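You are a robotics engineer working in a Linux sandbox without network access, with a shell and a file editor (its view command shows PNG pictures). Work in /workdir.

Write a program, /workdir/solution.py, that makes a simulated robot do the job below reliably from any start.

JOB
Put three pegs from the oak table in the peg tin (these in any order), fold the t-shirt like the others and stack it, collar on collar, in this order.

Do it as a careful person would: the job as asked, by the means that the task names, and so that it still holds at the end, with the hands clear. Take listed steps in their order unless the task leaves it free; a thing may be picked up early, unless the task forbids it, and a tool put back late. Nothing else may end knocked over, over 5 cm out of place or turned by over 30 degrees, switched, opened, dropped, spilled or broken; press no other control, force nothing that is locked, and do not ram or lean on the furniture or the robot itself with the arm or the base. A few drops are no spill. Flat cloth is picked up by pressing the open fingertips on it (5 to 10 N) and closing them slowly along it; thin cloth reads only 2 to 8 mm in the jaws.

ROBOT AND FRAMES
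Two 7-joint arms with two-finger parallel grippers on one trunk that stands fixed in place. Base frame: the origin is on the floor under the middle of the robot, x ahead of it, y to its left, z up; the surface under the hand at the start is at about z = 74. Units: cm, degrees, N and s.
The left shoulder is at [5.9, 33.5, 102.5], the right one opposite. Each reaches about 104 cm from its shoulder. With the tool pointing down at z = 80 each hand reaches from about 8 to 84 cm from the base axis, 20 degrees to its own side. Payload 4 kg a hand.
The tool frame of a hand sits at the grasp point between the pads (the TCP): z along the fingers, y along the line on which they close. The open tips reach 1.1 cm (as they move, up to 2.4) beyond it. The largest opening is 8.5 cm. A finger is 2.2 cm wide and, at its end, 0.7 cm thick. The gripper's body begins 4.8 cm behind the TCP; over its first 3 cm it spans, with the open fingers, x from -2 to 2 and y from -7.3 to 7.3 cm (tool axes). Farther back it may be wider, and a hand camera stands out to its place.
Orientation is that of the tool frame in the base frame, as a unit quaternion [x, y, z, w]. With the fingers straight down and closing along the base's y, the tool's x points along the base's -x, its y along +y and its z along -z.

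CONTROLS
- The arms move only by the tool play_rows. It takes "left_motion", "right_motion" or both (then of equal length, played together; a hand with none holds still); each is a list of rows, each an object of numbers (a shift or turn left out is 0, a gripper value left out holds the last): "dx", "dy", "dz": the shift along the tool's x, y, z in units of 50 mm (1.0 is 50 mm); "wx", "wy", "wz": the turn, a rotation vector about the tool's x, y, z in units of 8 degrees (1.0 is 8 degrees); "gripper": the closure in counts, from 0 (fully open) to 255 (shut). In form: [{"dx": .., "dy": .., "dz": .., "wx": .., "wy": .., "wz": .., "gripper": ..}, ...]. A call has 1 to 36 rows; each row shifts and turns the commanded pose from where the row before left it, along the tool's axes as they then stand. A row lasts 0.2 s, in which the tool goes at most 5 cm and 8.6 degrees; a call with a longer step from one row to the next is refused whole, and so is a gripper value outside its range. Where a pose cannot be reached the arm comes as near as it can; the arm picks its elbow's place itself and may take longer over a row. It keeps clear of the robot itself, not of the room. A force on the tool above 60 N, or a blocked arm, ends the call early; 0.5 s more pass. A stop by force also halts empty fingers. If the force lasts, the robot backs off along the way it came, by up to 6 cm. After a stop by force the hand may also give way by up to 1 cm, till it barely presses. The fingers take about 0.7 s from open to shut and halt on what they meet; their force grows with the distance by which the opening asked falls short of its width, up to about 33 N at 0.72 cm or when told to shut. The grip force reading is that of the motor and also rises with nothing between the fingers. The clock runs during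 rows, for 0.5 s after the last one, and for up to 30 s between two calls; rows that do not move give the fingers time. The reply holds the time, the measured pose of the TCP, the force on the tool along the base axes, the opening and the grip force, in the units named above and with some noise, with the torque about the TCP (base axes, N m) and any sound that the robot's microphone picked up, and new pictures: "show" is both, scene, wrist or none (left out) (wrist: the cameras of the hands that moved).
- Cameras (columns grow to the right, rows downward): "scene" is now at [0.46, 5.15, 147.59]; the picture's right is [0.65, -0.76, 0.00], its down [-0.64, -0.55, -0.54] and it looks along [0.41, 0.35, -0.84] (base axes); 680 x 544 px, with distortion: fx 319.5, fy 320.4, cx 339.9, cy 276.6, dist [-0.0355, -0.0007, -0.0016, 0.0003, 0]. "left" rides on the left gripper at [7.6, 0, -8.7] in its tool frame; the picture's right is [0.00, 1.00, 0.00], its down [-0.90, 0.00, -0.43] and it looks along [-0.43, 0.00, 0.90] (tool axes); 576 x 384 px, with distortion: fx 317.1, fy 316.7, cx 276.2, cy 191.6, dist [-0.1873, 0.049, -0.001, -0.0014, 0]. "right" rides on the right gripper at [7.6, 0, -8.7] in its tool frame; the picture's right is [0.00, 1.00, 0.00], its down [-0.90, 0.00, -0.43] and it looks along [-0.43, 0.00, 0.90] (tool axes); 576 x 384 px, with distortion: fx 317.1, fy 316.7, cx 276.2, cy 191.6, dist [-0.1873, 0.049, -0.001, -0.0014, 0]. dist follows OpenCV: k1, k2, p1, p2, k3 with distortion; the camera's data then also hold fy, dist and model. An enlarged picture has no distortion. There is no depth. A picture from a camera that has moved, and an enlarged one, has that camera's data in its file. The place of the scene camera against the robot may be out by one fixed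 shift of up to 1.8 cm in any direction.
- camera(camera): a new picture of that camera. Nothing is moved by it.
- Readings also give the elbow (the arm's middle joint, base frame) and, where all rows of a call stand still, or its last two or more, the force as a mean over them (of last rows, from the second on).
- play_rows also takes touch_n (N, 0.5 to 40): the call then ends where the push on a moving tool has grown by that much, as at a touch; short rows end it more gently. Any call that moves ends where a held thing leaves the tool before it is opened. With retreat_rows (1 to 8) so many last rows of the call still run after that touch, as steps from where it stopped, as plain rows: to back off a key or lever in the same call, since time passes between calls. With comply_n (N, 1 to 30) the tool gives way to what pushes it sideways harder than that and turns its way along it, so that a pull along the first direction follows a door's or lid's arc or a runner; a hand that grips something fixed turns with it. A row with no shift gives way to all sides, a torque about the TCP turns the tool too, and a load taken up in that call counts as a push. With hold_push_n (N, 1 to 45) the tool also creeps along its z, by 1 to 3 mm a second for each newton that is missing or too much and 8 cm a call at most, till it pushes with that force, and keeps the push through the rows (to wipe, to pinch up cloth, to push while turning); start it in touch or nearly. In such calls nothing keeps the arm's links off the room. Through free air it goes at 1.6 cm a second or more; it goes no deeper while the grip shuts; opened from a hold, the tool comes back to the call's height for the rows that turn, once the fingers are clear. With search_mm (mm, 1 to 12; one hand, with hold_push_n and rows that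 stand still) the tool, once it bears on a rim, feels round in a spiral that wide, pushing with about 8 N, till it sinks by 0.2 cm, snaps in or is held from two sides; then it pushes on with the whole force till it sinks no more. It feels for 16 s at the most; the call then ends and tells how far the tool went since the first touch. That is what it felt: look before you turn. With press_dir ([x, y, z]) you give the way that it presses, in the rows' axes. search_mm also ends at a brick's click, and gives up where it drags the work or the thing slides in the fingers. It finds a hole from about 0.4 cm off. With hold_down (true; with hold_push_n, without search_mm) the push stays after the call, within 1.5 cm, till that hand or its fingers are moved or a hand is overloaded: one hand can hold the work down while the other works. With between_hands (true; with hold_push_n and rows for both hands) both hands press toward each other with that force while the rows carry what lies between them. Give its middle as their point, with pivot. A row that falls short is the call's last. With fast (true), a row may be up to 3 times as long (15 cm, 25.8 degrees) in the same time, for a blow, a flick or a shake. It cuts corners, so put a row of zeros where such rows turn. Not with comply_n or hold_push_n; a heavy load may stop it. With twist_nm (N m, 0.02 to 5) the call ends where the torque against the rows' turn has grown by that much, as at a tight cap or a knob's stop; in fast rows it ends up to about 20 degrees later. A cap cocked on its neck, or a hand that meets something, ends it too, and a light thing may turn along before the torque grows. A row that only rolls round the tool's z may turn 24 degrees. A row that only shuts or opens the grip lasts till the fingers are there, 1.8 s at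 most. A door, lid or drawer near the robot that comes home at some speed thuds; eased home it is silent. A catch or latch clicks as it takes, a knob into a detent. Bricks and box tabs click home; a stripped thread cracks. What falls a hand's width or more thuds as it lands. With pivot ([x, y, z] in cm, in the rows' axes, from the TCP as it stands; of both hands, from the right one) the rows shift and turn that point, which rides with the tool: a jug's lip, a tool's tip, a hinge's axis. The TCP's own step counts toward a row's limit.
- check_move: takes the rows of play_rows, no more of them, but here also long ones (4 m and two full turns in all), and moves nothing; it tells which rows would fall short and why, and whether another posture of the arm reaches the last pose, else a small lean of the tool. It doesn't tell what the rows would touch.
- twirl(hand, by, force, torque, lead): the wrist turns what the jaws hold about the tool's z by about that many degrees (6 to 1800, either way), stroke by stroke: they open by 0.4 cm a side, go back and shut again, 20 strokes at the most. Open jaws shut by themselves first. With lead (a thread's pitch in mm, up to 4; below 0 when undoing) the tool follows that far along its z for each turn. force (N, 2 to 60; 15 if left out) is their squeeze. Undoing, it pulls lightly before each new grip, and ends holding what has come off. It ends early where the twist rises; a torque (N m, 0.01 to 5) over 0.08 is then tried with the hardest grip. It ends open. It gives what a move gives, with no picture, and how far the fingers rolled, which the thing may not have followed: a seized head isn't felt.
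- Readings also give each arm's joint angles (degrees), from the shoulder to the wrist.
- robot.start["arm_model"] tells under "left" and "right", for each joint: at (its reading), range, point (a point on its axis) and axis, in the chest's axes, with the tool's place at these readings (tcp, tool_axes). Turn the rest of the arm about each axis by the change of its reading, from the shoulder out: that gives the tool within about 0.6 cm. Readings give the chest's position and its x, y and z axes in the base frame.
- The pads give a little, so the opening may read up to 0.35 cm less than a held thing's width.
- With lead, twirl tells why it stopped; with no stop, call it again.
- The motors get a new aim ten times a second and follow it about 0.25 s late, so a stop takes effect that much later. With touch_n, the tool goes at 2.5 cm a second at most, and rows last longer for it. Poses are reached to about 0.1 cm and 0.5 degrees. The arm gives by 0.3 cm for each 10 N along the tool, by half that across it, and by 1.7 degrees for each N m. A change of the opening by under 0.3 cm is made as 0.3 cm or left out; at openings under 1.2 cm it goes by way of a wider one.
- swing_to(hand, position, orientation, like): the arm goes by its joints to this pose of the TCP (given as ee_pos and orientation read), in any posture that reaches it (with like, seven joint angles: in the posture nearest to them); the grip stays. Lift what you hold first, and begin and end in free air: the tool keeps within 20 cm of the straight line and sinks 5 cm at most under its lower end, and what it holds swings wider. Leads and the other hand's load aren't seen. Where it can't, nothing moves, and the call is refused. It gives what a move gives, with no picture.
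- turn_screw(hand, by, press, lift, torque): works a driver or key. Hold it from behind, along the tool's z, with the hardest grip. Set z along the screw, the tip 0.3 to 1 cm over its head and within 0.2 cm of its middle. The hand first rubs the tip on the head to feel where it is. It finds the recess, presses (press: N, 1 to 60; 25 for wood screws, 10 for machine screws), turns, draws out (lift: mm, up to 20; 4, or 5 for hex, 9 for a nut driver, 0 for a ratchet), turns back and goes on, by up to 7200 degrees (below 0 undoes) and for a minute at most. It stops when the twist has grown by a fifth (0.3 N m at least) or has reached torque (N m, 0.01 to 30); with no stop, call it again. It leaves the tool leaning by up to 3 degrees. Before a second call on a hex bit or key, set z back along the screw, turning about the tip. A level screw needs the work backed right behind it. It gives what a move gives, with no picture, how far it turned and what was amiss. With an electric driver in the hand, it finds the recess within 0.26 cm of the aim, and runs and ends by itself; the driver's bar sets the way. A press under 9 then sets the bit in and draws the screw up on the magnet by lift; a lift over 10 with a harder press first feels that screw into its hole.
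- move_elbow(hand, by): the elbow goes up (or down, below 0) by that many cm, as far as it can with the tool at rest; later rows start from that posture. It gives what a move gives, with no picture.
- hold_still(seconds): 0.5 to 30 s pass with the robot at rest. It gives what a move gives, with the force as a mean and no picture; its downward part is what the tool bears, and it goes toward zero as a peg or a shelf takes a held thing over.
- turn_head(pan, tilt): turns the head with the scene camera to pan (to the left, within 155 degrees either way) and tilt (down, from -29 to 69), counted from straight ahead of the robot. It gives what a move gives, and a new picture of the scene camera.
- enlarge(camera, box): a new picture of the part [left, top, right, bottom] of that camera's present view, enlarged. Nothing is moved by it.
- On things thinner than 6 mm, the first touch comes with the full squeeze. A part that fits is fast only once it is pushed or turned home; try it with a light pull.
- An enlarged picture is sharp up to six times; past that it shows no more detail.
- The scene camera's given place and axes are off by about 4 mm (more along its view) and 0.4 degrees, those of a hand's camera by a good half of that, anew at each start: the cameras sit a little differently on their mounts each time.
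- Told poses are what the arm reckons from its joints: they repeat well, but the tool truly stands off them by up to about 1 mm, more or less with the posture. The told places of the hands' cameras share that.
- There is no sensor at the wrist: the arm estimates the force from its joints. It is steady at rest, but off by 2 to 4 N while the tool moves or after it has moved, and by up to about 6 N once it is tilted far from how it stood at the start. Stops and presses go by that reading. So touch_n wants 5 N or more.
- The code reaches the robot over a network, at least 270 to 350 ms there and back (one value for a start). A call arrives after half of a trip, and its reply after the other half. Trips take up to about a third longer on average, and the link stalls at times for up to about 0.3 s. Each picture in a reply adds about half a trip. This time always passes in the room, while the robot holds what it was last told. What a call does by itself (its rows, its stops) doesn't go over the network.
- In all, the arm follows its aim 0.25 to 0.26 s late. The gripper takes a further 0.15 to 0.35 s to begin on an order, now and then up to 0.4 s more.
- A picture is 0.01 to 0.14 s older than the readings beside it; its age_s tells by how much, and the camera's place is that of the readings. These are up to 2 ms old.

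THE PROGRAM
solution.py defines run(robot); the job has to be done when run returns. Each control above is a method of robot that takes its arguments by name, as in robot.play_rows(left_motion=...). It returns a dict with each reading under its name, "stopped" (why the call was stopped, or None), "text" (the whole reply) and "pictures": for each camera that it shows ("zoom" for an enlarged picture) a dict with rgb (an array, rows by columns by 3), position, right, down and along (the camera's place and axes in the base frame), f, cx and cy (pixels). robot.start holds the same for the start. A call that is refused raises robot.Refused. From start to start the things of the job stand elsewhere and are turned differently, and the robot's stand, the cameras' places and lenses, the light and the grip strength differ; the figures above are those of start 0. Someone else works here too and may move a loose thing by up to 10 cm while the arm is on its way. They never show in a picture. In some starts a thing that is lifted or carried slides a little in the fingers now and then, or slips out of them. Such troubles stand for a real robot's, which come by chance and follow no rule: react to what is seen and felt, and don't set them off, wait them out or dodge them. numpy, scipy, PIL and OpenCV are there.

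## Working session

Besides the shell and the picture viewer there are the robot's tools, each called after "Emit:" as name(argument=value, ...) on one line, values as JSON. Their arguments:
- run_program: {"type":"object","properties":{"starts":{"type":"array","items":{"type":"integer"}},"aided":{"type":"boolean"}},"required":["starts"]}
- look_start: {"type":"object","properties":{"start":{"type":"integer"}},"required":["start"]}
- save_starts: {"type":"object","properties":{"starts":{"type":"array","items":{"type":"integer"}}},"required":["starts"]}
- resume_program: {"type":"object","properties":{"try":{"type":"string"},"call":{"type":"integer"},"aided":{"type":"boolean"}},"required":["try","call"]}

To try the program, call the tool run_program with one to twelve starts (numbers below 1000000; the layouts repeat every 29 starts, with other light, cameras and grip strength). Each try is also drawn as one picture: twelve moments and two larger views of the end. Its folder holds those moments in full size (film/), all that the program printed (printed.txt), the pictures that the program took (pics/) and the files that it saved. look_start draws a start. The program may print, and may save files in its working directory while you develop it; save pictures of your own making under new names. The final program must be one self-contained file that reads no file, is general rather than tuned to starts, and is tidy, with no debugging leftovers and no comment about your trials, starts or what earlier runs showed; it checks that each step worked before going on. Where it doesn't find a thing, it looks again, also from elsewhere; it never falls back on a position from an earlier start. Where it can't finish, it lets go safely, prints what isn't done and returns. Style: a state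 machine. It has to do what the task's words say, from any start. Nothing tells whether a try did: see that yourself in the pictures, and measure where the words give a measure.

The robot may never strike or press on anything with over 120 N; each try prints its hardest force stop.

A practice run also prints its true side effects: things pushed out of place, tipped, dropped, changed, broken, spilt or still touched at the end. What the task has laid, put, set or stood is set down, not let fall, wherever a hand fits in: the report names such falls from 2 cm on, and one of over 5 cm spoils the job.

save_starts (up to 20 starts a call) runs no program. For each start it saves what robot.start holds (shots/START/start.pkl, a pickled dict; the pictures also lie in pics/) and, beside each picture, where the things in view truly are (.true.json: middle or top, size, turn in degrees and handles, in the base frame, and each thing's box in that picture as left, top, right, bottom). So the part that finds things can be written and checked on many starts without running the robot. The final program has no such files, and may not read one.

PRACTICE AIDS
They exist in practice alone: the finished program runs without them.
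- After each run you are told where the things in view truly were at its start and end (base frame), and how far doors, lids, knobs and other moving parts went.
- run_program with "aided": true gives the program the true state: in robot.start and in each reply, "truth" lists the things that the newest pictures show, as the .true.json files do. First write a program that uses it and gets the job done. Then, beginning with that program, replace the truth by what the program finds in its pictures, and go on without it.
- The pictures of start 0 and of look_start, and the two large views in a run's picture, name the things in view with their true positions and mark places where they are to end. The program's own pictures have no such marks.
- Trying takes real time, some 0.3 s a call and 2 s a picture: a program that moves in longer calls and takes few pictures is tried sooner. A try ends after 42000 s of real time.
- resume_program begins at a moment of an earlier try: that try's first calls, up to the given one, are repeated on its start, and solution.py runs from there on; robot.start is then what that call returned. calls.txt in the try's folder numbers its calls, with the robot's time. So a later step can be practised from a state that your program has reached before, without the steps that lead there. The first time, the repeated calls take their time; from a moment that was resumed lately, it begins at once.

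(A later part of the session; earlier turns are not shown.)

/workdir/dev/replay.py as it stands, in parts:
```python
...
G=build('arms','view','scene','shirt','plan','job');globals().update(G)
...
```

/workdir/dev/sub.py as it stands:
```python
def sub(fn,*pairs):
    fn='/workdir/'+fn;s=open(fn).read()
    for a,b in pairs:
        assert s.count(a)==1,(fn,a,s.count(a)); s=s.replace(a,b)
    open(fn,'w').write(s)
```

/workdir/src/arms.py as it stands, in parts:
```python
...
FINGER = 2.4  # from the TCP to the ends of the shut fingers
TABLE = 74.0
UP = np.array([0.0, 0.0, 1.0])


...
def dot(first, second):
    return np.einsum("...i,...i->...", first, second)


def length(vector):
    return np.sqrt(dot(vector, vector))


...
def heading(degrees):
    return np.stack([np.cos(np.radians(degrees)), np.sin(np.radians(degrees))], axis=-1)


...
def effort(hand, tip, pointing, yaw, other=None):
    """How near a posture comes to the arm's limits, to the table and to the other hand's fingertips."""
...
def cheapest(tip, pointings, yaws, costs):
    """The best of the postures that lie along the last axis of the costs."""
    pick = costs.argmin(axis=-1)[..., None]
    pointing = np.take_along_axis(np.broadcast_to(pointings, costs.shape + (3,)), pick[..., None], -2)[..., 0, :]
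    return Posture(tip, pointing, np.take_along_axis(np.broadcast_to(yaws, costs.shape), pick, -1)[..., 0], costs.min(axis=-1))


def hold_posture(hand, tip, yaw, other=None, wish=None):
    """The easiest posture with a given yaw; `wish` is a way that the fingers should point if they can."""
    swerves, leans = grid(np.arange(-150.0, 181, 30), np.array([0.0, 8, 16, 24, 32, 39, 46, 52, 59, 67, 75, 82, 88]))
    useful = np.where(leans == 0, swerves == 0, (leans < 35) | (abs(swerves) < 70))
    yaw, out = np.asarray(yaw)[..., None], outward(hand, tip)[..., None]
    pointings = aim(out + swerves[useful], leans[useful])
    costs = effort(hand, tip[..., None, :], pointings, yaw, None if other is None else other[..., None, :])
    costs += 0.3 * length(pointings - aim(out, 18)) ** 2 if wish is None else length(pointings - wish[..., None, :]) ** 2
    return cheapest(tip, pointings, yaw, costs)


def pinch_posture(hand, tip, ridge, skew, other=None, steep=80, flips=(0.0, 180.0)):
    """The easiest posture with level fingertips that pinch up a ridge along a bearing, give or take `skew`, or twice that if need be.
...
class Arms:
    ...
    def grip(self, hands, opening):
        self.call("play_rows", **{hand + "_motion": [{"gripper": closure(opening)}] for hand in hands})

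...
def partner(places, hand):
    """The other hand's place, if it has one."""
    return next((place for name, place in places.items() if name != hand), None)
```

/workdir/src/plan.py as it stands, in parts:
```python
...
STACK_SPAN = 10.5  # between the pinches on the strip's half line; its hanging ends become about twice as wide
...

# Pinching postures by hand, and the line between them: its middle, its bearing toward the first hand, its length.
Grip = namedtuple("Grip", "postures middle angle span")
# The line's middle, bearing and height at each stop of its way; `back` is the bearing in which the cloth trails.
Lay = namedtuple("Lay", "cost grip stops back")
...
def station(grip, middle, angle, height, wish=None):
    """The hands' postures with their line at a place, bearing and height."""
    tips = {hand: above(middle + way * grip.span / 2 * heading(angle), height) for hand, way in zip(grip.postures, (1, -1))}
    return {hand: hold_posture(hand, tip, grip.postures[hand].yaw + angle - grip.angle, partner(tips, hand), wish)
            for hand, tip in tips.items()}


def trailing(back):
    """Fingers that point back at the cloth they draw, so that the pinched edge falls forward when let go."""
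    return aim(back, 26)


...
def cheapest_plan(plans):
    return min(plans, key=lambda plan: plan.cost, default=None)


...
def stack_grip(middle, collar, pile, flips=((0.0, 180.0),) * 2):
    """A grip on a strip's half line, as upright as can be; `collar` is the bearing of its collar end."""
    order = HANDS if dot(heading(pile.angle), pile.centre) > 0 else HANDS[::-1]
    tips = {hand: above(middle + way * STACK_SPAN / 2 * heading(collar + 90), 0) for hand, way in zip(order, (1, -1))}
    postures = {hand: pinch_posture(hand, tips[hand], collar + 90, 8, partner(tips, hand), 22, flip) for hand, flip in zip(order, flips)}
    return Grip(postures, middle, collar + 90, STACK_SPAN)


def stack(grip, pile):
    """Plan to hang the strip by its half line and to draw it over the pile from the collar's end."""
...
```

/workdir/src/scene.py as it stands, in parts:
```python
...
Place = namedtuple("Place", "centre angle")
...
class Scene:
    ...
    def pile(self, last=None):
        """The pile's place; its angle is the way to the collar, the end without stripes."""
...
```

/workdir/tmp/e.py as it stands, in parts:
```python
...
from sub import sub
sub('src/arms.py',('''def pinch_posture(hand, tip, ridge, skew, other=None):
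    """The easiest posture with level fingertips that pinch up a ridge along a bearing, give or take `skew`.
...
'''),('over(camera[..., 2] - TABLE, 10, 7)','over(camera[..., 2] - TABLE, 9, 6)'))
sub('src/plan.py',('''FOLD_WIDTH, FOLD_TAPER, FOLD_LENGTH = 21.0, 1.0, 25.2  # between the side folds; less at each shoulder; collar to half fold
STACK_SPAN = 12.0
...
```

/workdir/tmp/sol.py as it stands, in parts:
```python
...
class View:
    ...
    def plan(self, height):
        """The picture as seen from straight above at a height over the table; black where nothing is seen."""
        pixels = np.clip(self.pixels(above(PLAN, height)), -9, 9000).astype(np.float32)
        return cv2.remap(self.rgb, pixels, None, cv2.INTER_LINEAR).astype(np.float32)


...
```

View /workdir/tmp/a.png

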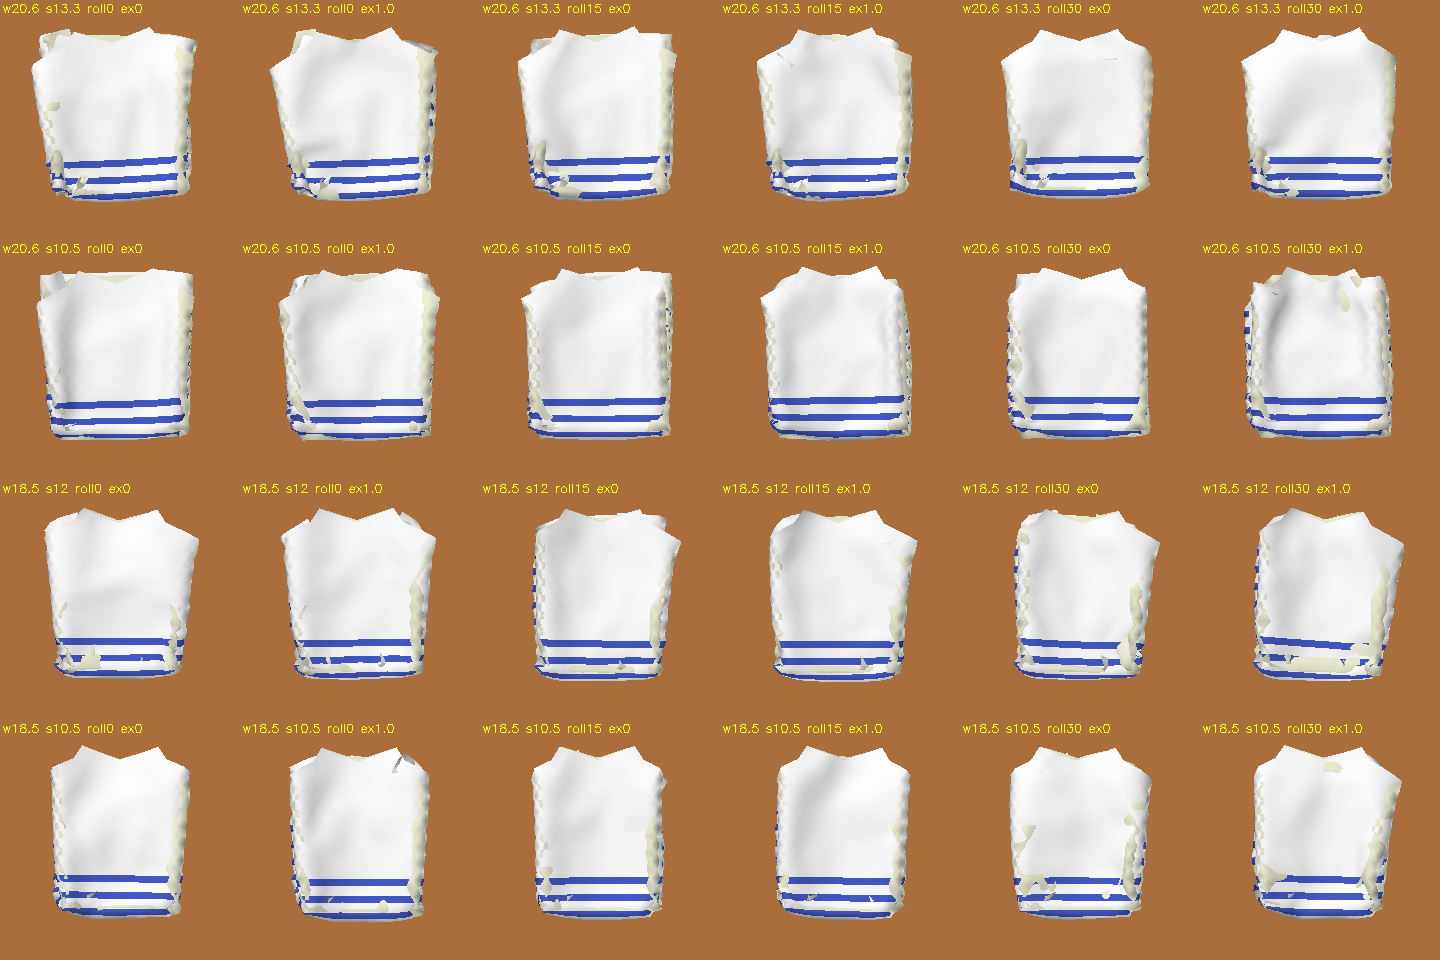

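```bash
cd /workdir; export OMP_NUM_THREADS=1 OPENBLAS_NUM_THREADS=1; python - <<'E'
import sys;sys.path.insert(0,'dev')
from sub import sub
sub('src/arms.py',('''def hold_posture(hand, tip, yaw, other=None, wish=None):
    """The easiest posture with a given yaw; `wish` is a way that the fingers should point if they can."""''',
'''def roll(pointing, yaw):
    """How much the fingers lean toward the camera's side, which twists pinched cloth in its own plane."""
    return dot(pointing[..., :2], heading(yaw))


def hold_posture(hand, tip, yaw, other=None, wish=None, keep_roll=None):
    """The easiest posture with a given yaw; if they can, the fingers point as `wish` does and keep a roll."""'''),
("""    return cheapest(tip, pointings, yaw, costs)


def pinch_posture""","""    if keep_roll is not None:
        costs += ROLLW * (roll(pointings, yaw) - keep_roll) ** 2
    return cheapest(tip, pointings, yaw, costs)


def pinch_posture"""),("TABLE = 74.0\n","TABLE = 74.0\nROLLW = 4\n"))
sub('src/plan.py',("""    return {hand: hold_posture(hand, tip, grip.postures[hand].yaw + angle - grip.angle, partner(tips, hand), wish)
            for hand, tip in tips.items()}""","""    return {hand: hold_posture(hand, tips[hand], p.yaw + angle - grip.angle, partner(tips, hand), wish, roll(p.pointing, p.yaw) if grip.steady else None)
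            for hand, p in grip.postures.items()}"""),
('''its length.
Grip = namedtuple("Grip", "postures middle angle span")''','''its length.
# A steady grip does not roll the hands, which would draw pleats in the cloth.
Grip = namedtuple("Grip", "postures middle angle span steady", defaults=(False,))'''),
("collar + 90, STACK_SPAN)","collar + 90, STACK_SPAN, steady=True)"))
E
cat > tmp/t_roll.py <<'E'
import sys;sys.path.insert(0,'dev')
from replay import *
cases={36:([45.8,21.2],17.3,[52.2,-21.2],2.4),43:([51.3,8.7],108.9,[59.2,-23],14),32:([55.5,16.8],107.1,[68.9,-10.1],9),35:([59,27.2],14.8,[61.3,-13.3],29),70:([52.6,14.5],113.5,[63.8,-31],26),30:([57.9,8.6],109.1,[64.4,-52.7],3),51:([58,22.9],94.1,[63.8,-27.1],-3),39:([48.4,22.3],6.3,[75,-15.5],18)}
for n,(m,a,pc,pa) in cases.items():
  for W in (0,2,5):
    G['ROLLW']=W;pile=Place(np.array(pc),float(pa))
    p=cheapest_plan(stack(stack_grip(np.array(m),a-90.,pile,f),pile) for f in product(([0.],[180.]),repeat=2))
    inw=lambda st,ang:'/'.join(f"{np.degrees(np.arcsin(dot(q.pointing[:2],heading(ang))*-s)):3.0f}" for q,s in zip(st.values(),(1,-1)))
    S=[station(p.grip,*s) for s in p.stops[:-2]]+[station(p.grip,*s,trailing(p.back)) for s in p.stops[-2:]]
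    print(n,W,f'{p.cost:4.1f} run {dot(p.stops[3][0]-pile.centre,heading(pa)):4.1f}',inw(p.grip.postures,p.grip.angle),'|',' '.join(inw(st,s[1]) for st,s in zip(S,p.stops)),'eff',max(round(float(effort(h,q.tip,q.pointing,q.yaw,partner({k:v.tip for k,v in st.items()},h))),1) for st in S for h,q in st.items()),'gap',round(min(map(gap,S)),1))
E
python tmp/t_roll.py
```

```text
36 0  4.6 run 15.6   7/ 30 |  14/ 38  12/ 34   9/ 35  43/ 35  43/ 35  31/ 35  13/ 35  16/ 32 eff 0.4 gap 21.7
36 2  5.0 run 15.6   7/ 30 |   8/ 32   8/ 34   9/ 35  24/ 35  20/ 35  12/ 35  13/ 35  13/ 32 eff 0.4 gap 21.1
36 5  5.2 run 15.6   7/ 30 |   8/ 32   8/ 34   9/ 35   8/ 35  20/ 35  12/ 35  13/ 35   8/ 32 eff 0.4 gap 20.7
43 0  3.1 run 15.6   7/  7 |  23/ 12  30/ 12  31/ 13  51/ 12  51/ 12  39/ 13  16/  8  16/ 12 eff 0.6 gap 17.8
43 2  3.9 run 15.6  30/  7 |  38/ 12  37/ 12  38/ 13  33/ 12  33/ 12  39/  9  34/  8  32/ 12 eff 0.2 gap 21.2
43 5  4.1 run 15.6  30/  7 |  38/ 12  37/ 10  38/  9  33/ 12  33/  9  39/  9  34/  8  32/ 12 eff 0.2 gap 21.2
32 0  2.5 run 15.6   7/  7 |  21/ 19  21/ 10  28/ 26  26/ 27  24/ 25  36/ 14  11/ 14  11/ 14 eff 0.2 gap 17.2
32 2  3.5 run 15.6   7/  7 |  14/ 10  14/ 10  13/  8  23/ 27  24/ 25  19/ 14  11/ 10  11/ 10 eff 0.2 gap 15.9
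32 5  4.3 run 15.6   7/  7 |   8/ 10   8/ 10  13/  8  23/  4  24/  4  15/ 14  11/ 10  11/ 10 eff 0.3 gap 15.9
35 0  6.1 run 15.6   7/ 30 |   8/ 39   8/ 36   9/ 39  46/ 44  46/ 40  37/ 35  12/ 31  17/ 30 eff 0.8 gap 21.4
35 2  6.9 run 15.6   7/ 30 |   8/ 39   8/ 36   9/ 39  26/ 40  32/ 36  26/ 35  12/ 31  11/ 30 eff 0.9 gap 21.4
35 5  7.4 run 15.6   7/ 30 |   8/ 39   8/ 36   9/ 39  14/ 40  20/ 36  16/ 35  12/ 31  11/ 30 eff 0.9 gap 21.4
70 0  3.9 run 15.6  30/  7 |  38/ 12  36/ 18  39/ 10  45/  5  45/  5  36/ 13  32/ 11  33/ 11 eff 0.2 gap 21.7
70 2  4.1 run 15.6  30/  7 |  38/ 12  36/  9  39/ 10  45/  5  45/  5  36/  9  32/ 11  33/ 11 eff 0.2 gap 21.7
70 5  4.3 run 15.6  30/  7 |  38/ 12  36/  9  39/ 10  45/  6  40/  5  36/  9  32/ 11  33/ 11 eff 0.2 gap 21.7
30 0 10.8 run 10.6  30/  7 |  38/ 11  36/ 17  45/ 10  52/  5  52/  5  49/ 18  48/ 12  44/ 12 eff 3.0 gap 23.4
30 2 11.3 run 10.6  30/  7 |  38/ 11  36/  8  34/ 10  52/  5  52/  5  49/ 14  43/ 12  44/ 12 eff 3.0 gap 21.8
30 5 11.9 run 10.6  30/  7 |  38/ 11  36/  8  34/ 10  52/  5  52/  5  49/ 14  43/ 12  44/ 12 eff 3.0 gap 21.8
51 0  2.8 run 15.6   7/ 15 |  10/ 30  10/ 36  26/ 11  29/ 20  29/ 17  42/ 13  16/ 13  17/  9 eff 0.2 gap 17.2
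51 2  3.6 run 15.6   7/ 15 |  10/ 15  10/ 20  10/ 11  29/ 20  29/ 17  23/ 13  16/ 13  17/  9 eff 0.2 gap 16.3
51 5  4.4 run 15.6   7/ 15 |  10/ 15  10/ 20  10/ 11  29/ 20  27/ 17   6/ 13  16/ 13  11/ 13 eff 0.4 gap 16.3
39 0  9.2 run 10.6   7/ 30 |  12/ 36   8/ 36   9/ 39  34/ 53  56/ 52  51/ 39  19/ 34  20/ 34 eff 1.5 gap 18.0
39 2 10.3 run 10.6   7/ 30 |  12/ 36   8/ 36   9/ 34  34/ 53  34/ 52  28/ 39  19/ 34  20/ 34 eff 1.5 gap 18.0
39 5 11.0 run 10.6   7/ 30 |   8/ 36   8/ 36   9/ 34  13/ 53  13/ 52  13/ 39  10/ 34  10/ 34 eff 1.5 gap 18.0
```

```bash
cd /workdir; ls; wc -l src/*.py; cat dev/mk.sh; ls dev; ls runs | tail -20
```

```text
__pycache__
dev
old4
old5
old6
pics
runs
shots
solution.py
src
start0
tmp
  313 src/arms.py
  505 src/job.py
  240 src/plan.py
  190 src/scene.py
  105 src/shirt.py
  109 src/view.py
 1462 total
#!/bin/bash
# mk.sh OUT [trace]
cd /workdir; cat src/arms.py src/view.py src/scene.py src/shirt.py src/plan.py src/job.py > $1
[ -n "$2" ] && cat dev/trace.py >> $1
exit 0
arms_old.py
balls.npy
balls.py
balls2.py
balls_all.npy
best.py
cal.py
cam.py
cloth.py
data.py
dry.py
ends.py
exp2.py
fake.py
films.py
flare.py
from_strip.py
grid.py
jit.py
kin.py
lab4.py
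lay.py
lg.sh
lib0.py
load.py
mc.py
mk.sh
mont.py
only_survey.py
packet.py
packet2.py
pinches.py
rec1.py
rec2.py
rec3.py
rec4.py
replay.py
rig.py
seq.py
seq2.py
short.py
show.py
state36.py
sub.py
t_below.py
t_cal.py
t_cal2.py
t_col.py
t_peg.py
t_pile.py
t_pose.py
t_scene.py
t_shirt.py
t_table.py
t_table2.py
t_tin.py
t_tip.py
t_tip2.py
t_top.py
t_trap.py
tops.py
trace.py
trace0.py
014_start71
015_start110
015_start116
015_start74
015_start75
015_start76
015_start78
015_start80
015_start81
015_start82
015_start84
015_start85
015_start86
016_start30
016_start35
016_start39
016_start51
016_start52
016_start70
017_start36
```

```bash
cd /workdir; cat src/job.py
```

```text
# ---------------------------------------------------------------- the job

TWO_LAYERS, FOUR_LAYERS = 0.2, 0.52  # the least that the jaws read with so many layers of the cloth in them
PUSH, ARM_STIFFNESS = 7.0, 33.0
MOST_STEPS, MOST_PINCHES = 70, 30
# A corner of the pattern: where it is pinched, a place out beyond it, and how far from there it is still that corner.
Corner = namedtuple("Corner", "pinch beyond leeway")
HEM = {side: Corner(np.array([1.7, 15.6 * side]), np.array([-3, 20.3 * side]), 7) for side in (1, -1)}
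SLEEVE = {side: Corner(np.array([36.5, 24 * side]), np.array([39.5, 30.5 * side]), 18) for side in (1, -1)}
# The pairs of corners to hang the shirt by, each with a cost: the hem tends to roll up, the shoulders to flop over.
EDGES = ((SLEEVE[1], HEM[1], 0), (SLEEVE[-1], HEM[-1], 0), (HEM[1], HEM[-1], 2), (SLEEVE[1], SLEEVE[-1], 4))


def raised(postures, height):
    """The postures drawn back till the lowest corners of the fingertips are at a height."""
    return {hand: p._replace(tip=p.tip + p.pointing * (height + 1.1 * length(p.pointing[:2])) / p.pointing[2]) for hand, p in postures.items()}


def shortfall(opening):
    """How much less far the fingers reach at an opening than when they are nearly shut."""
    return np.interp(opening, [4, 5, 6, 7, 8.5], [0, 0.15, 0.35, 0.62, 1.15])


class Job(Arms):
    """A state machine: each state is a method that does one step, or checks the last, and returns the next state."""

    def __init__(self, robot):
        super().__init__(robot)
        self.head = self.scene = self.table = self.tin = self.pile = self.room = None
        self.correction = np.zeros(3)
        self.pegs_in, self.peg_searches, self.not_pegs, self.hidden_pegs = 0, 0, [], []
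        self.holding, self.last_lay, self.second_side, self.target = (), None, None, None
        self.pinches = self.misses = self.pairs = self.hangs = self.tin_misses = 0
        self.stacked = False

    def run(self):
        state, troubles = self.survey, 0
        for _ in range(MOST_STEPS):
            if state is None or troubles > 6 or self.pinches >= MOST_PINCHES and state != self.check_stack:
                break
            try:
                state, troubles = state(), 0
            except Trouble as trouble:
                print(f"{state.__name__}: {trouble}")
                state, troubles = self.recover(state, trouble), troubles + 1
        with suppress(Trouble):
            self.park()
        if self.pegs_in < 3:
            print(f"Not done: only {self.pegs_in} of the three pegs are in the tin.")
        if not self.stacked:
            print("Not done: the t-shirt is not folded neatly on the pile.")

    # ---- looking

    def zoom(self, points, margin):
        pixels = View(self.head, self.correction).pixels(points)
        size = self.head["rgb"].shape[1::-1]
        box = np.clip([pixels.min(axis=0) - margin, pixels.max(axis=0) + margin], 0, size)
        return View(self.call("enlarge", camera="scene", box=box.round().astype(int).ravel().tolist())["pictures"]["zoom"], self.correction)

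    def turn_head(self, place):
        tilt = np.degrees(np.arctan2(73, length(place) - 10))
        self.head = self.call("turn_head", pan=float(bearing(place)), tilt=float(tilt))["pictures"]["scene"]

    def look(self):
        """Take the hands out of the way and see how everything lies now."""
        self.park()
        self.scene = Scene(self.zoom(above(rectangle(self.table, 0.0, TABLE_SIZE), 0), 12), self.table)
        self.note_tin(self.scene.tin())
        self.pile = self.scene.pile(self.pile) or self.pile
        if self.tin is None or self.pile is None:
            raise OutOfSight("the tin or the pile is not in sight")
        self.room = make_room(self.scene.top, self.pile, self.tin)

    def note_tin(self, tin):
        """Keep the tin's new place, with its ends named as before."""
        if tin is not None:
            self.tin = tin if self.tin is None else Place(tin.centre, self.tin.angle + wrap(tin.angle - self.tin.angle, 180))

    def shirt(self, height):
        self.look()
        loose = pieces(self.scene.white & (depth(self.scene.covered(self.pile, PILE_SIZE + 2, PILE_HEIGHT)) < -1), 100)
        if not loose:
            raise OutOfSight("no loose shirt is in sight")
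        return Shirt(self.scene, loose[0], height, self.room.hands < 1.5)

    def wrist_view(self, hand):
        return View(self.call("camera", camera=hand)["pictures"][hand])

    def look_down(self, place, height):
        """Take a hand's camera over a place. Tells which hand that is."""
        ways = {hand: outward(hand, place) for hand in HANDS}
        postures = {hand: hold_posture(hand, above(place - 0.35 * height * heading(way), height), way, wish=aim(way, 24)) for hand, way in ways.items()}
        hand = min(HANDS, key=lambda name: postures[name].cost + length(place - SHOULDER[name][:2]) / 50)
        self.park()
        self.move(self.arcs({hand: postures[hand]}, 8.5) + [{hand: postures[hand]}], 1.5)
        return hand

    def survey(self):
        """Find the table, and turn the head to it."""
        for hand in HANDS:
            self.reset(hand)
        for pan in (0.0, 25.0, -25.0):
            self.turn_head(60 * heading(pan))
            self.turn_head(find_table(View(self.head)))
            self.table = find_table(View(self.head))
            scene = Scene(View(self.head), self.table)
            if scene.tin() and scene.pile():
                break
        self.look()
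        return self.calibrate

    def calibrate(self):
        """Find where the head's camera truly is from where it sees the fingertips."""
        eye, places = self.scene.view.position, PLAN[::8, ::8][depth(self.scene.bare())[::8, ::8] > 6.5]
        tips = eye + (above(places, 0) - eye) * (1 - 15 / (eye[2] - TABLE))
        unclear = [peg.centre for peg in self.visible_pegs()] + [self.scene.view.behind(self.tip(hand)) for hand in HANDS]
        goals = {}
        for hand in HANDS:
            ways = bearing(places) - 80 * SIDE[hand]
            costs = effort(hand, tips, aim(ways, 30), ways) + length(places - self.table - [0, 30 * SIDE[hand]]) / 20
            costs += sum(over(length(places - place), 15, 11) for place in unclear)
            best = np.argmin(costs + sum(over(length(tips - goal.tip), 35, 22) for goal in goals.values()))
            goals[hand] = Posture(tips[best], aim(ways[best], 30), ways[best])
        self.move(self.arcs(goals, 0.0) + [goals], 1.5)
        rays = [fingertip_ray(self.zoom(self.tip(hand)[None], 56), self.tip(hand), self.axes(hand)) for hand in HANDS]
        sideways = np.concatenate([np.eye(3) - np.outer(ray, ray) for ray in rays] + [0.05 * np.eye(3)])
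        misses = np.concatenate([sideways[3 * index:][:3] @ (self.tip(hand) - eye) for index, hand in enumerate(HANDS)] + [np.zeros(3)])
        shift = np.linalg.lstsq(sideways, misses, rcond=None)[0]
        if length(shift) > 3.4 or length(sideways @ shift - misses) > 0.55:
            raise Trouble("the fingertips were not seen where they could be")
        self.correction = self.correction + shift
        self.table = find_table(View(self.head, self.correction))
        return self.move_peg

    # ---- pegs

    def visible_pegs(self):
        found = find_pegs(self.scene.view, self.scene.bare(), 0.11)
        return [peg for peg in found if sum(length(peg.centre - place) < 3 for place in self.not_pegs) < 2]

    def slot(self):
        return Place(self.tin.centre + (-2.1, 2.1, 0)[self.pegs_in] * heading(self.tin.angle + 90), self.tin.angle)

    def peg_goal(self, peg):
        """The tin or, where no one hand reaches both, a place on the way at which the other hand takes the peg over."""
        if carry_cost(peg_carries(peg, self.slot(), 28)) < OUT_OF_REACH:
            return self.slot(), True
        places = PLAN[::20, ::20][depth(self.scene.bare())[::20, ::20] > 7]
        index, angles = grid(np.arange(len(places)), np.arange(0.0, 180, 30))
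        stops = Place(places[index], angles)
        best = np.argmin(carry_cost(peg_carries(peg, stops, 50)) + carry_cost(peg_carries(stops, self.slot(), 28)))
        return Place(stops.centre[best], angles[best]), False

    def pegs_below(self, hand, place):
        """The pegs that a hand's camera shows near a place."""
        view = self.wrist_view(hand)
        return find_pegs(view, (self.scene.bare() | Scene(view, self.table).bare()) & (length(PLAN - place) < 14), 0.18)

    def move_peg(self):
        self.look()
        pegs, self.hidden_pegs = self.hidden_pegs + self.visible_pegs(), []
        if self.pegs_in == 3 or not pegs and self.peg_searches >= 2:
            return self.unfold
        if not pegs:
            return self.search_pegs
        goal, home = self.peg_goal(pegs[0])
        hand, pick, put = best_carry(peg_carries(pegs[0], goal, 28 if home else 50))
        self.move(self.arcs({hand: pick._replace(tip=pick.tip + 15 * UP)}, 5.0), 1.5)
        near = [peg for peg in self.pegs_below(hand, pegs[0].centre) if length(peg.centre - pegs[0].centre) < 3]
        if not near:
            self.not_pegs.append(pegs[0].centre)
            raise Trouble("the hand's camera shows no peg there")
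        _, pick, put = best_carry({hand: peg_carries(near[0], goal, 28 if home else 50)[hand]})
        there = self.way(hand, pick, put)
        self.take_peg(hand, pick)
        try:
            self.move(there)
            self.put_peg(hand, self.over_tin(hand, put) if home else put)
        except Trouble:
            if self.opening(hand) > 0.7:
                self.move(self.way(hand, self.posture(hand), pick))
                self.put_peg(hand, pick)
            raise
        self.pegs_in += home
        return self.move_peg

    def way(self, hand, start, end):
        cloth = np.any([np.zeros_like(self.scene.top), *pieces(self.scene.white, 60)], axis=0)
        heap = cloth & ~self.scene.covered(self.pile, PILE_SIZE + 4, PILE_HEIGHT)
        heights = np.maximum(np.interp(depth(heap), [-7, -3, 3], [5.5, 9, 16]), 8.5 * (depth(cloth | self.scene.tin_mask) > -8))
        return peg_way(hand, start, end, np.minimum(depth(self.scene.top) + 1, -depth(cloth)), heights)

    def take_peg(self, hand, pick):
        down = pick._replace(tip=pick.tip + 1.1 * length(pick.pointing[:2]) * UP)
        self.move([{hand: down._replace(tip=down.tip + rise * UP)} for rise in (7, 2.5)])
        if self.move([{hand: down}], 0.2, touch_n=12) and self.tip(hand)[2] > down.tip[2] + 0.6:
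            raise Trouble("a finger came down on something")
        self.grip([hand], 0)
        if not 0.7 < self.opening(hand) < 2.3:
            self.let_go([hand])
            raise Trouble("the jaws missed the peg")

    def over_tin(self, hand, put):
        """The posture over the peg's place in the tin, as the hand's camera finds it or, failing that twice, the head's."""
        for _ in range(3):
            before, tin = self.slot(), tin_below(self.wrist_view(hand), self.tin)
            if tin is None:
                break
            self.note_tin(tin)
            yaw = put.yaw + self.tin.angle - before.angle
            put = Posture(above(self.slot().centre, 0), Rotation.from_euler("z", yaw - put.yaw, degrees=True).apply(put.pointing), yaw)
            if length(self.slot().centre - before.centre) < 2.5:
                return put
            self.move([{hand: put._replace(tip=above(put.tip, 9))}])
        self.tin_misses += 1
        if self.tin_misses < 2:
            raise Trouble("the tin is not under the hand")
        return put

    def put_peg(self, hand, put):
        self.move([{hand: put._replace(tip=above(put.tip, height))} for height in (7.5, 6)])
        self.move([{hand: put._replace(tip=above(put.tip, -0.2))}], 0.15, touch_n=7)
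        if self.opening(hand) < 0.7 or self.tip(hand)[2] > TABLE + 4.2:
            raise Trouble("the peg did not come down in its place")
        self.grip([hand], 2.6)
        self.move([{hand: put._replace(tip=above(put.tip, 8))}])

    def search_pegs(self):
        """Look with a hand's camera at the places that the heap, the pile and the tin hide from the head."""
        self.peg_searches += 1
        for thing in [*pieces(self.scene.white, 100), self.scene.tin_mask]:
            for place in sorted(PLAN[thing], key=length)[-1:]:
                self.hidden_pegs = self.pegs_below(self.look_down(place, 22), place)[:1]
                if self.hidden_pegs:
                    self.peg_searches -= 1
                    return self.move_peg
        return self.move_peg

    # ---- handling cloth

    def pinch(self, grip, thickness, opening=PINCH_OPENING, least=TWO_LAYERS, tries=2):
        """Take the cloth at a grip's places. A hand whose jaws then read less than `least` tries again."""
        self.pinches += 1
        self.move(self.arcs({hand: p._replace(tip=p.tip + 15 * UP) for hand, p in grip.postures.items()}, opening), 1.5)
        self.move([raised(grip.postures, 6), raised(grip.postures, thickness)])
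        weak = grip.postures
        for attempt in range(tries):
            self.press(weak, opening)
            self.shut(weak, opening, attempt > 0)
            weak = {hand: posture for hand, posture in weak.items() if self.opening(hand) < least}
            if not weak:
                self.holding, self.misses, self.last_lay = tuple(grip.postures), 0, None
                return
            self.move([{hand: p._replace(opening=opening) for hand, p in raised(weak, rise).items()} for rise in (0.3, 0.5, 0.7, 0.9, thickness)])
        self.let_go(tuple(grip.postures))
        self.misses += 1
        raise Trouble("a pinch took too little cloth")

    def press(self, postures, opening):
        """Press the open fingertips on the cloth."""
        free = {hand: self.now[hand + "_contact_force"][2] for hand in postures}
        self.move([raised(postures, -shortfall(opening))], 0.15)
        for _ in range(3):
            lacks = {hand: PUSH - (self.now[hand + "_contact_force"][2] - free[hand]) for hand in postures}
            if all(-8 < lack < 3.5 for lack in lacks.values()):
                break
            self.call("play_rows", **{hand + "_motion": [{"dz": lack / ARM_STIFFNESS / 5}] for hand, lack in lacks.items()})

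    def shut(self, hands, opening, patient):
        """Close the fingertips slowly along the cloth, and rise as they grow longer. Rows that do not stir wait for the fingers."""
        step, stir, waits = (1.0, 0.0, 0) if patient else (0.67, 0.02, 3)
        widths = np.maximum(opening - step * np.arange(1, opening / step + 1 + waits), 0)
        rises = shortfall(np.minimum(widths + 2.5 * step, opening)) - shortfall(np.minimum(widths + 1.5 * step, opening))
        rows = [{"gripper": closure(width), "dz": -rise / 5, "dx": stir * (-1) ** index} for index, (width, rise) in enumerate(zip(widths, rises))]
        self.call("play_rows", **{hand + "_motion": rows for hand in hands})

    def let_go(self, hands, stations=()):
        """Follow the stations, open the fingers at the last and back them out."""
        last = stations[-1] if stations else {hand: self.posture(hand) for hand in hands}
        out = [{hand: p._replace(tip=p.tip - back * p.pointing + rise * UP, opening=RELEASE_OPENING) for hand, p in last.items()}
               for back, rise in ((0, 0.1), (0, 0.2), (0, 0.3), (0, 0.4), (3.5, 0.4), (4, 4.5))]
        self.move([*stations, *out])
        self.holding = ()

    def hang_and_lay(self, plan, taut=0.0):
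        """Lift the pinched cloth till it hangs, part the hands till it is taut or `taut` long, and lay it down."""
        grip, up, down = plan.grip, plan.stops[:-3], plan.stops[-3:]
        self.move([station(grip, *stop) for stop in up], 1.5)
        if taut > grip.span + 1:
            felt = self.move([station(grip._replace(span=taut), *up[-1])], 0.3, touch_n=5)
            grip = grip._replace(span=length(self.tip("left") - self.tip("right")) - 1.0 * felt)
        self.lay(plan._replace(grip=grip, stops=down))

    def lay(self, plan):
        """Take the pinched cloth along a planned way, and let go at its end."""
        grip, stops = plan.grip, plan.stops
        stations = [station(grip, *stop) for stop in stops[:-2]] + [station(grip, *stop, trailing(plan.back)) for stop in stops[-2:]]
        for hand, posture in stations[-1].items():
            lowest = abs(tool_axes(posture).as_matrix()[2, :2]) @ [1.1, RELEASE_OPENING / 2 + 0.7]
            stations[-1][hand] = posture._replace(tip=posture.tip + max(lowest - 0.6, 0) * UP)
        try:
            self.let_go(self.holding, stations)
        except Trouble:
            if max(length(self.tip(hand) - posture.tip) for hand, posture in stations[-1].items()) > 8:
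                raise
            self.let_go(self.holding, stations[-1:])
        self.last_lay = plan

    def hold_at(self, shirt, end, margin=1.9):
        """Where to pinch the cloth by a place on its edge: farther in after each miss."""
        return shirt.inside(end, margin + 0.7 * self.misses)

    # ---- spreading the shirt

    def unfold(self):
        """Choose the next move toward a shirt that lies flat with its front up and one side folded under."""
        shirt = self.shirt(0.4)
        if self.pegs_in < 3 and self.visible_pegs():
            return self.move_peg
        if shirt.place and self.hangs < 6:
            if shirt.face_up and self.fold_first_side(shirt):
                return self.fold_second_side
            if self.lay_by_edge(shirt):
                return self.unfold
        self.hangs = 0
        if self.last_lay is None or self.pairs >= 4 or self.misses > 1 or not self.lay_by_pair(shirt):
            self.lay_by_end(shirt)
        return self.unfold

    def lay_by_end(self, shirt):
        """Hang the shirt from one end: what hangs lowest is then a corner."""
        reachable = (grips(self.hold_at(shirt, end), shirt.centre, 45, [(hand,) for hand in HANDS]) for end in shirt.ends())
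        plan = cheapest_plan(plan_cone(grip, self.room) for grip in next(filter(None, reachable), []))
        if plan is None:
            raise Trouble("the shirt is out of reach")
        self.pinch(plan.grip, 1.6)
        self.hang_and_lay(plan)
        self.pairs = 0

    def lay_by_pair(self, shirt):
        """Hang the shirt between an end that was held and the one that hung lowest. Tells whether it could."""
        back, aside, one_hand = heading(self.last_lay.back), heading(self.last_lay.stops[-1][1]), len(self.last_lay.grip.postures) == 1
        for way in (0,) if one_hand else (1, -1) if self.pairs == 1 else (-1, 1):
            held = shirt.extreme(way * aside - 0.6 * back)
            lowest = shirt.ring[length(shirt.ring - held).argmax()] if one_hand else shirt.extreme(back)
            options = grips(self.hold_at(shirt, held), self.hold_at(shirt, lowest), 45) if length(held - lowest) > 24 else []
            plan = cheapest_plan(plan_pair(grip._replace(span=grip.span + 4), self.room) for grip in options)
            if plan:
                self.pinch(plan.grip, 1.8)
                self.hang_and_lay(plan._replace(grip=plan.grip._replace(span=plan.grip.span - 5)), plan.grip.span + 6)
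                self.pairs += 1
                return True
        return False

    def lay_by_edge(self, shirt):
        """Hang the shirt by two neighbouring corners and lay it out front up. Tells whether it could."""
        options = []
        for *corners, cost in EDGES:
            ends = np.array([corner.pinch for corner in corners])
            first, second = places = np.array([self.hold_at(shirt, end, 1.6) for end in shirt.at([corner.beyond for corner in corners])])
            cost += 2 * over(length(places - shirt.at(ends)) / [corner.leeway for corner in corners], 0.4, 1).sum()
            if self.last_lay and length(places.mean(axis=0) - self.last_lay.stops[-1][0]) < 8:
                cost += 2
            trail = np.sign(dot(across(first - second), shirt.centre - first)) * (1 if shirt.face_up else -1)
            options += [(cost, grip, ends, trail) for grip in grips(first, second, 45) if cost < 12 and grip.span > 24]
        best, taut = None, 0
        for cost, grip, ends, trail in sorted(options, key=lambda option: option[0] + total(option[1].postures)):
            if best is None or cost + total(grip.postures) + 1.5 < best.cost:
                plan = plan_edge(grip, self.room, self.pile, ends, trail)
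                if best is None or plan.cost + cost < best.cost:
                    best, taut = plan._replace(cost=plan.cost + cost), length(ends[0] - ends[1]) + 1.5
        if best:
            self.pinch(best.grip, 1.4)
            self.hang_and_lay(best, taut)
            self.hangs += 1
        return best is not None

    # ---- folding

    def fold_grips(self, shoulder, hem):
        """The grips on a fold line, a little in from its ends."""
        inward = unit(shoulder - hem) * (1 + 0.3 * self.misses)
        return grips(shoulder - 2.3 * inward, hem + 1.9 * inward, 25)

    def fold_first_side(self, shirt):
        """Fold one side under, and lay the shirt where the rest can be done. Tells whether it could."""
        lines = {side: shirt.fold_line(side) for side in (1, -1)}
        plans = [(plan_first_side(grip, self.room, self.pile, side), side) for side, line in lines.items() if line for grip in self.fold_grips(*line)]
        plan, side = min(plans, key=lambda option: option[0].cost, default=(None, 0))
        if plan is None or plan.cost > 7 + 1.5 * self.hangs:
            return False
        self.pinch(plan.grip, 1.2)
        self.hang_and_lay(plan, length(np.subtract(*fold_pinches(side))) + 2.5)
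        self.hangs, self.second_side = self.hangs + 1, -side
        return True

    def folded_edges(self, shirt):
        """Where the cloth's two long edges lie, station by station from the hem to the shoulder."""
        middle, angle, _ = self.last_lay.stops[-1]
        line = placed(np.linspace([-18, 0], [17, 0], 15), middle + 9 * heading(self.last_lay.back), angle)
        if sample(shirt.field, line).min() < 1:
            raise Trouble("the shirt does not lie where it was laid")
        return np.array([shirt.crossing(point, heading(self.last_lay.back)) for point in line]).transpose(1, 0, 2)

    def fold_second_side(self):
        shirt, inward = self.shirt(1.0), heading(self.last_lay.back)
        hem, shoulder, crooked = straight(self.folded_edges(shirt)[0])
        even = shirt.place and shirt.face_up and shirt.fold_line(self.second_side)
        if crooked > 1.8 or not even:
            raise Trouble("the first side fold is not straight, or the rest is not flat")
        shoulder, hem = (end + (FOLD_WIDTH - 0.4) * inward for end in (shoulder, hem))
        along = unit(shoulder - hem)
        uneven = dot(even[0] - shoulder, across(along)) * dot(across(along), inward)
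        if abs(uneven) > 2.4:
            raise Trouble(f"the collar would lie {abs(uneven):.1f} cm from the middle")
        hem, shoulder = shirt.crossing((shoulder + hem) / 2 + np.clip(0.6 * uneven, -1, 1) * inward, along)
        plan = cheapest_plan(tuck(grip._replace(span=grip.span + 1), bearing(along) + 90 * np.sign(dot(across(along), -inward)))
                             for grip in self.fold_grips(shoulder, hem))
        if plan is None:
            raise Trouble("the second side is out of reach")
        self.pinch(plan.grip, 1.2)
        self.lay(plan)
        return self.fold_onto_pile

    def fold_onto_pile(self):
        shirt = self.shirt(1.2)
        edges = self.folded_edges(shirt)
        hem, shoulder, crooked = straight(edges.mean(axis=0))
        widths, along = length(edges[0] - edges[1]), unit(shoulder - hem)
        if crooked > 1.5 or not -1.2 < np.median(widths) - FOLD_WIDTH < 1.8 or widths.max() > FOLD_WIDTH + 3.2:
            raise Trouble(f"the strip is {widths.min():.1f} to {widths.max():.1f} cm wide")
        ends = shirt.crossing((hem + shoulder) / 2, along)[0], shirt.extreme(along)
        sides = shirt.crossing(hem + (dot(np.mean(ends, axis=0) - hem, along) - 0.2) * along, across(along))
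        self.target = self.pile_from_above().pile_below(self.pile) or self.pile
        self.park()
        plan = cheapest_plan(stack(stack_grip(sides.mean(axis=0), bearing(along), self.target, flips), self.target)
                             for flips in product(([0.0], [180.0]), repeat=2))
        if total(plan.grip.postures) > 2 * OUT_OF_REACH:
            raise Trouble("the strip is out of reach")
        self.pinch(plan.grip, 2.2, WIDE_OPENING, FOUR_LAYERS, 4)
        self.lay(plan)
        return self.check_stack

    def pile_from_above(self):
        """What a hand's camera shows over the pile, without the rows of the picture that hold the fingers."""
        hand = self.look_down(self.pile.centre, 35)
        view = self.wrist_view(hand)
        view.rgb[int(view.pixels(self.tip(hand))[1]) - 10:] = 0
        return Scene(view, self.table)

    def check_stack(self):
        """See that the shirt keeps to the pile's edges and to its size. If it does not, it is folded anew."""
        overhangs = self.pile_from_above().overhangs(self.target)
        self.stacked = overhangs.max() < 2.0 and overhangs.sum(axis=0).max() < 2.5
        if self.stacked:
            return None
        print(f"The shirt stands out past the pile by {overhangs.max():.1f} cm.")
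        return self.take_off_pile if self.pinches < MOST_PINCHES - 12 else None

    def take_off_pile(self):
        """Take the shirt from the top of the pile, and lay it out on the table again."""
        options = grips(self.pile.centre, self.pile.centre + heading(self.pile.angle), 45, [(hand,) for hand in HANDS])
        plan = cheapest_plan(plan_cone(grip, self.room) for grip in options)
        if plan is None:
            raise Trouble("the pile is out of reach")
        on_top = {hand: p._replace(tip=above(p.tip, PILE_HEIGHT + 0.6)) for hand, p in plan.grip.postures.items()}
        self.pinch(plan.grip._replace(postures=on_top), 2.5)
        self.hang_and_lay(plan._replace(stops=[(*plan.stops[0][:2], 30), *plan.stops[1:]]))
        self.target, self.pairs, self.hangs = None, 0, 0
        return self.unfold

    # ---- troubles

    def recover(self, state, trouble):
        """Put down what the hands still hold, and choose the state to go on from."""
        if isinstance(trouble, OutOfSight):
            return self.take_off_pile if self.target else self.survey
        if not self.holding:
            return state if 0 < self.misses < 3 or state not in (self.fold_second_side, self.fold_onto_pile) else self.unfold
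        self.pairs = self.hangs = 0
        with suppress(Trouble):
            self.lay_by_one_hand()
        if self.holding:
            self.grip(self.holding, RELEASE_OPENING)
            self.holding = ()
        return self.unfold

    def lay_by_one_hand(self):
        """Lay the hanging shirt out with the hand that holds it best, once the other one is out of the way."""
        hand = max(self.holding, key=lambda name: (self.opening(name) > 0.08, name == "left"))
        if self.opening(hand) < 0.08 or self.tip(hand)[2] < TABLE + 8:
            return
        for other in set(self.holding) - {hand}:
            self.grip([other], RELEASE_OPENING)
            self.move(self.arcs({other: self.parking(other)}), 1.5)
        now, self.holding = self.posture(hand), (hand,)
        plan = plan_cone(Grip({hand: now}, now.tip[:2], now.yaw, 0.0), self.room)
        self.hang_and_lay(plan._replace(stops=plan.stops[1:]))


def run(robot):
    Job(robot).run()
```

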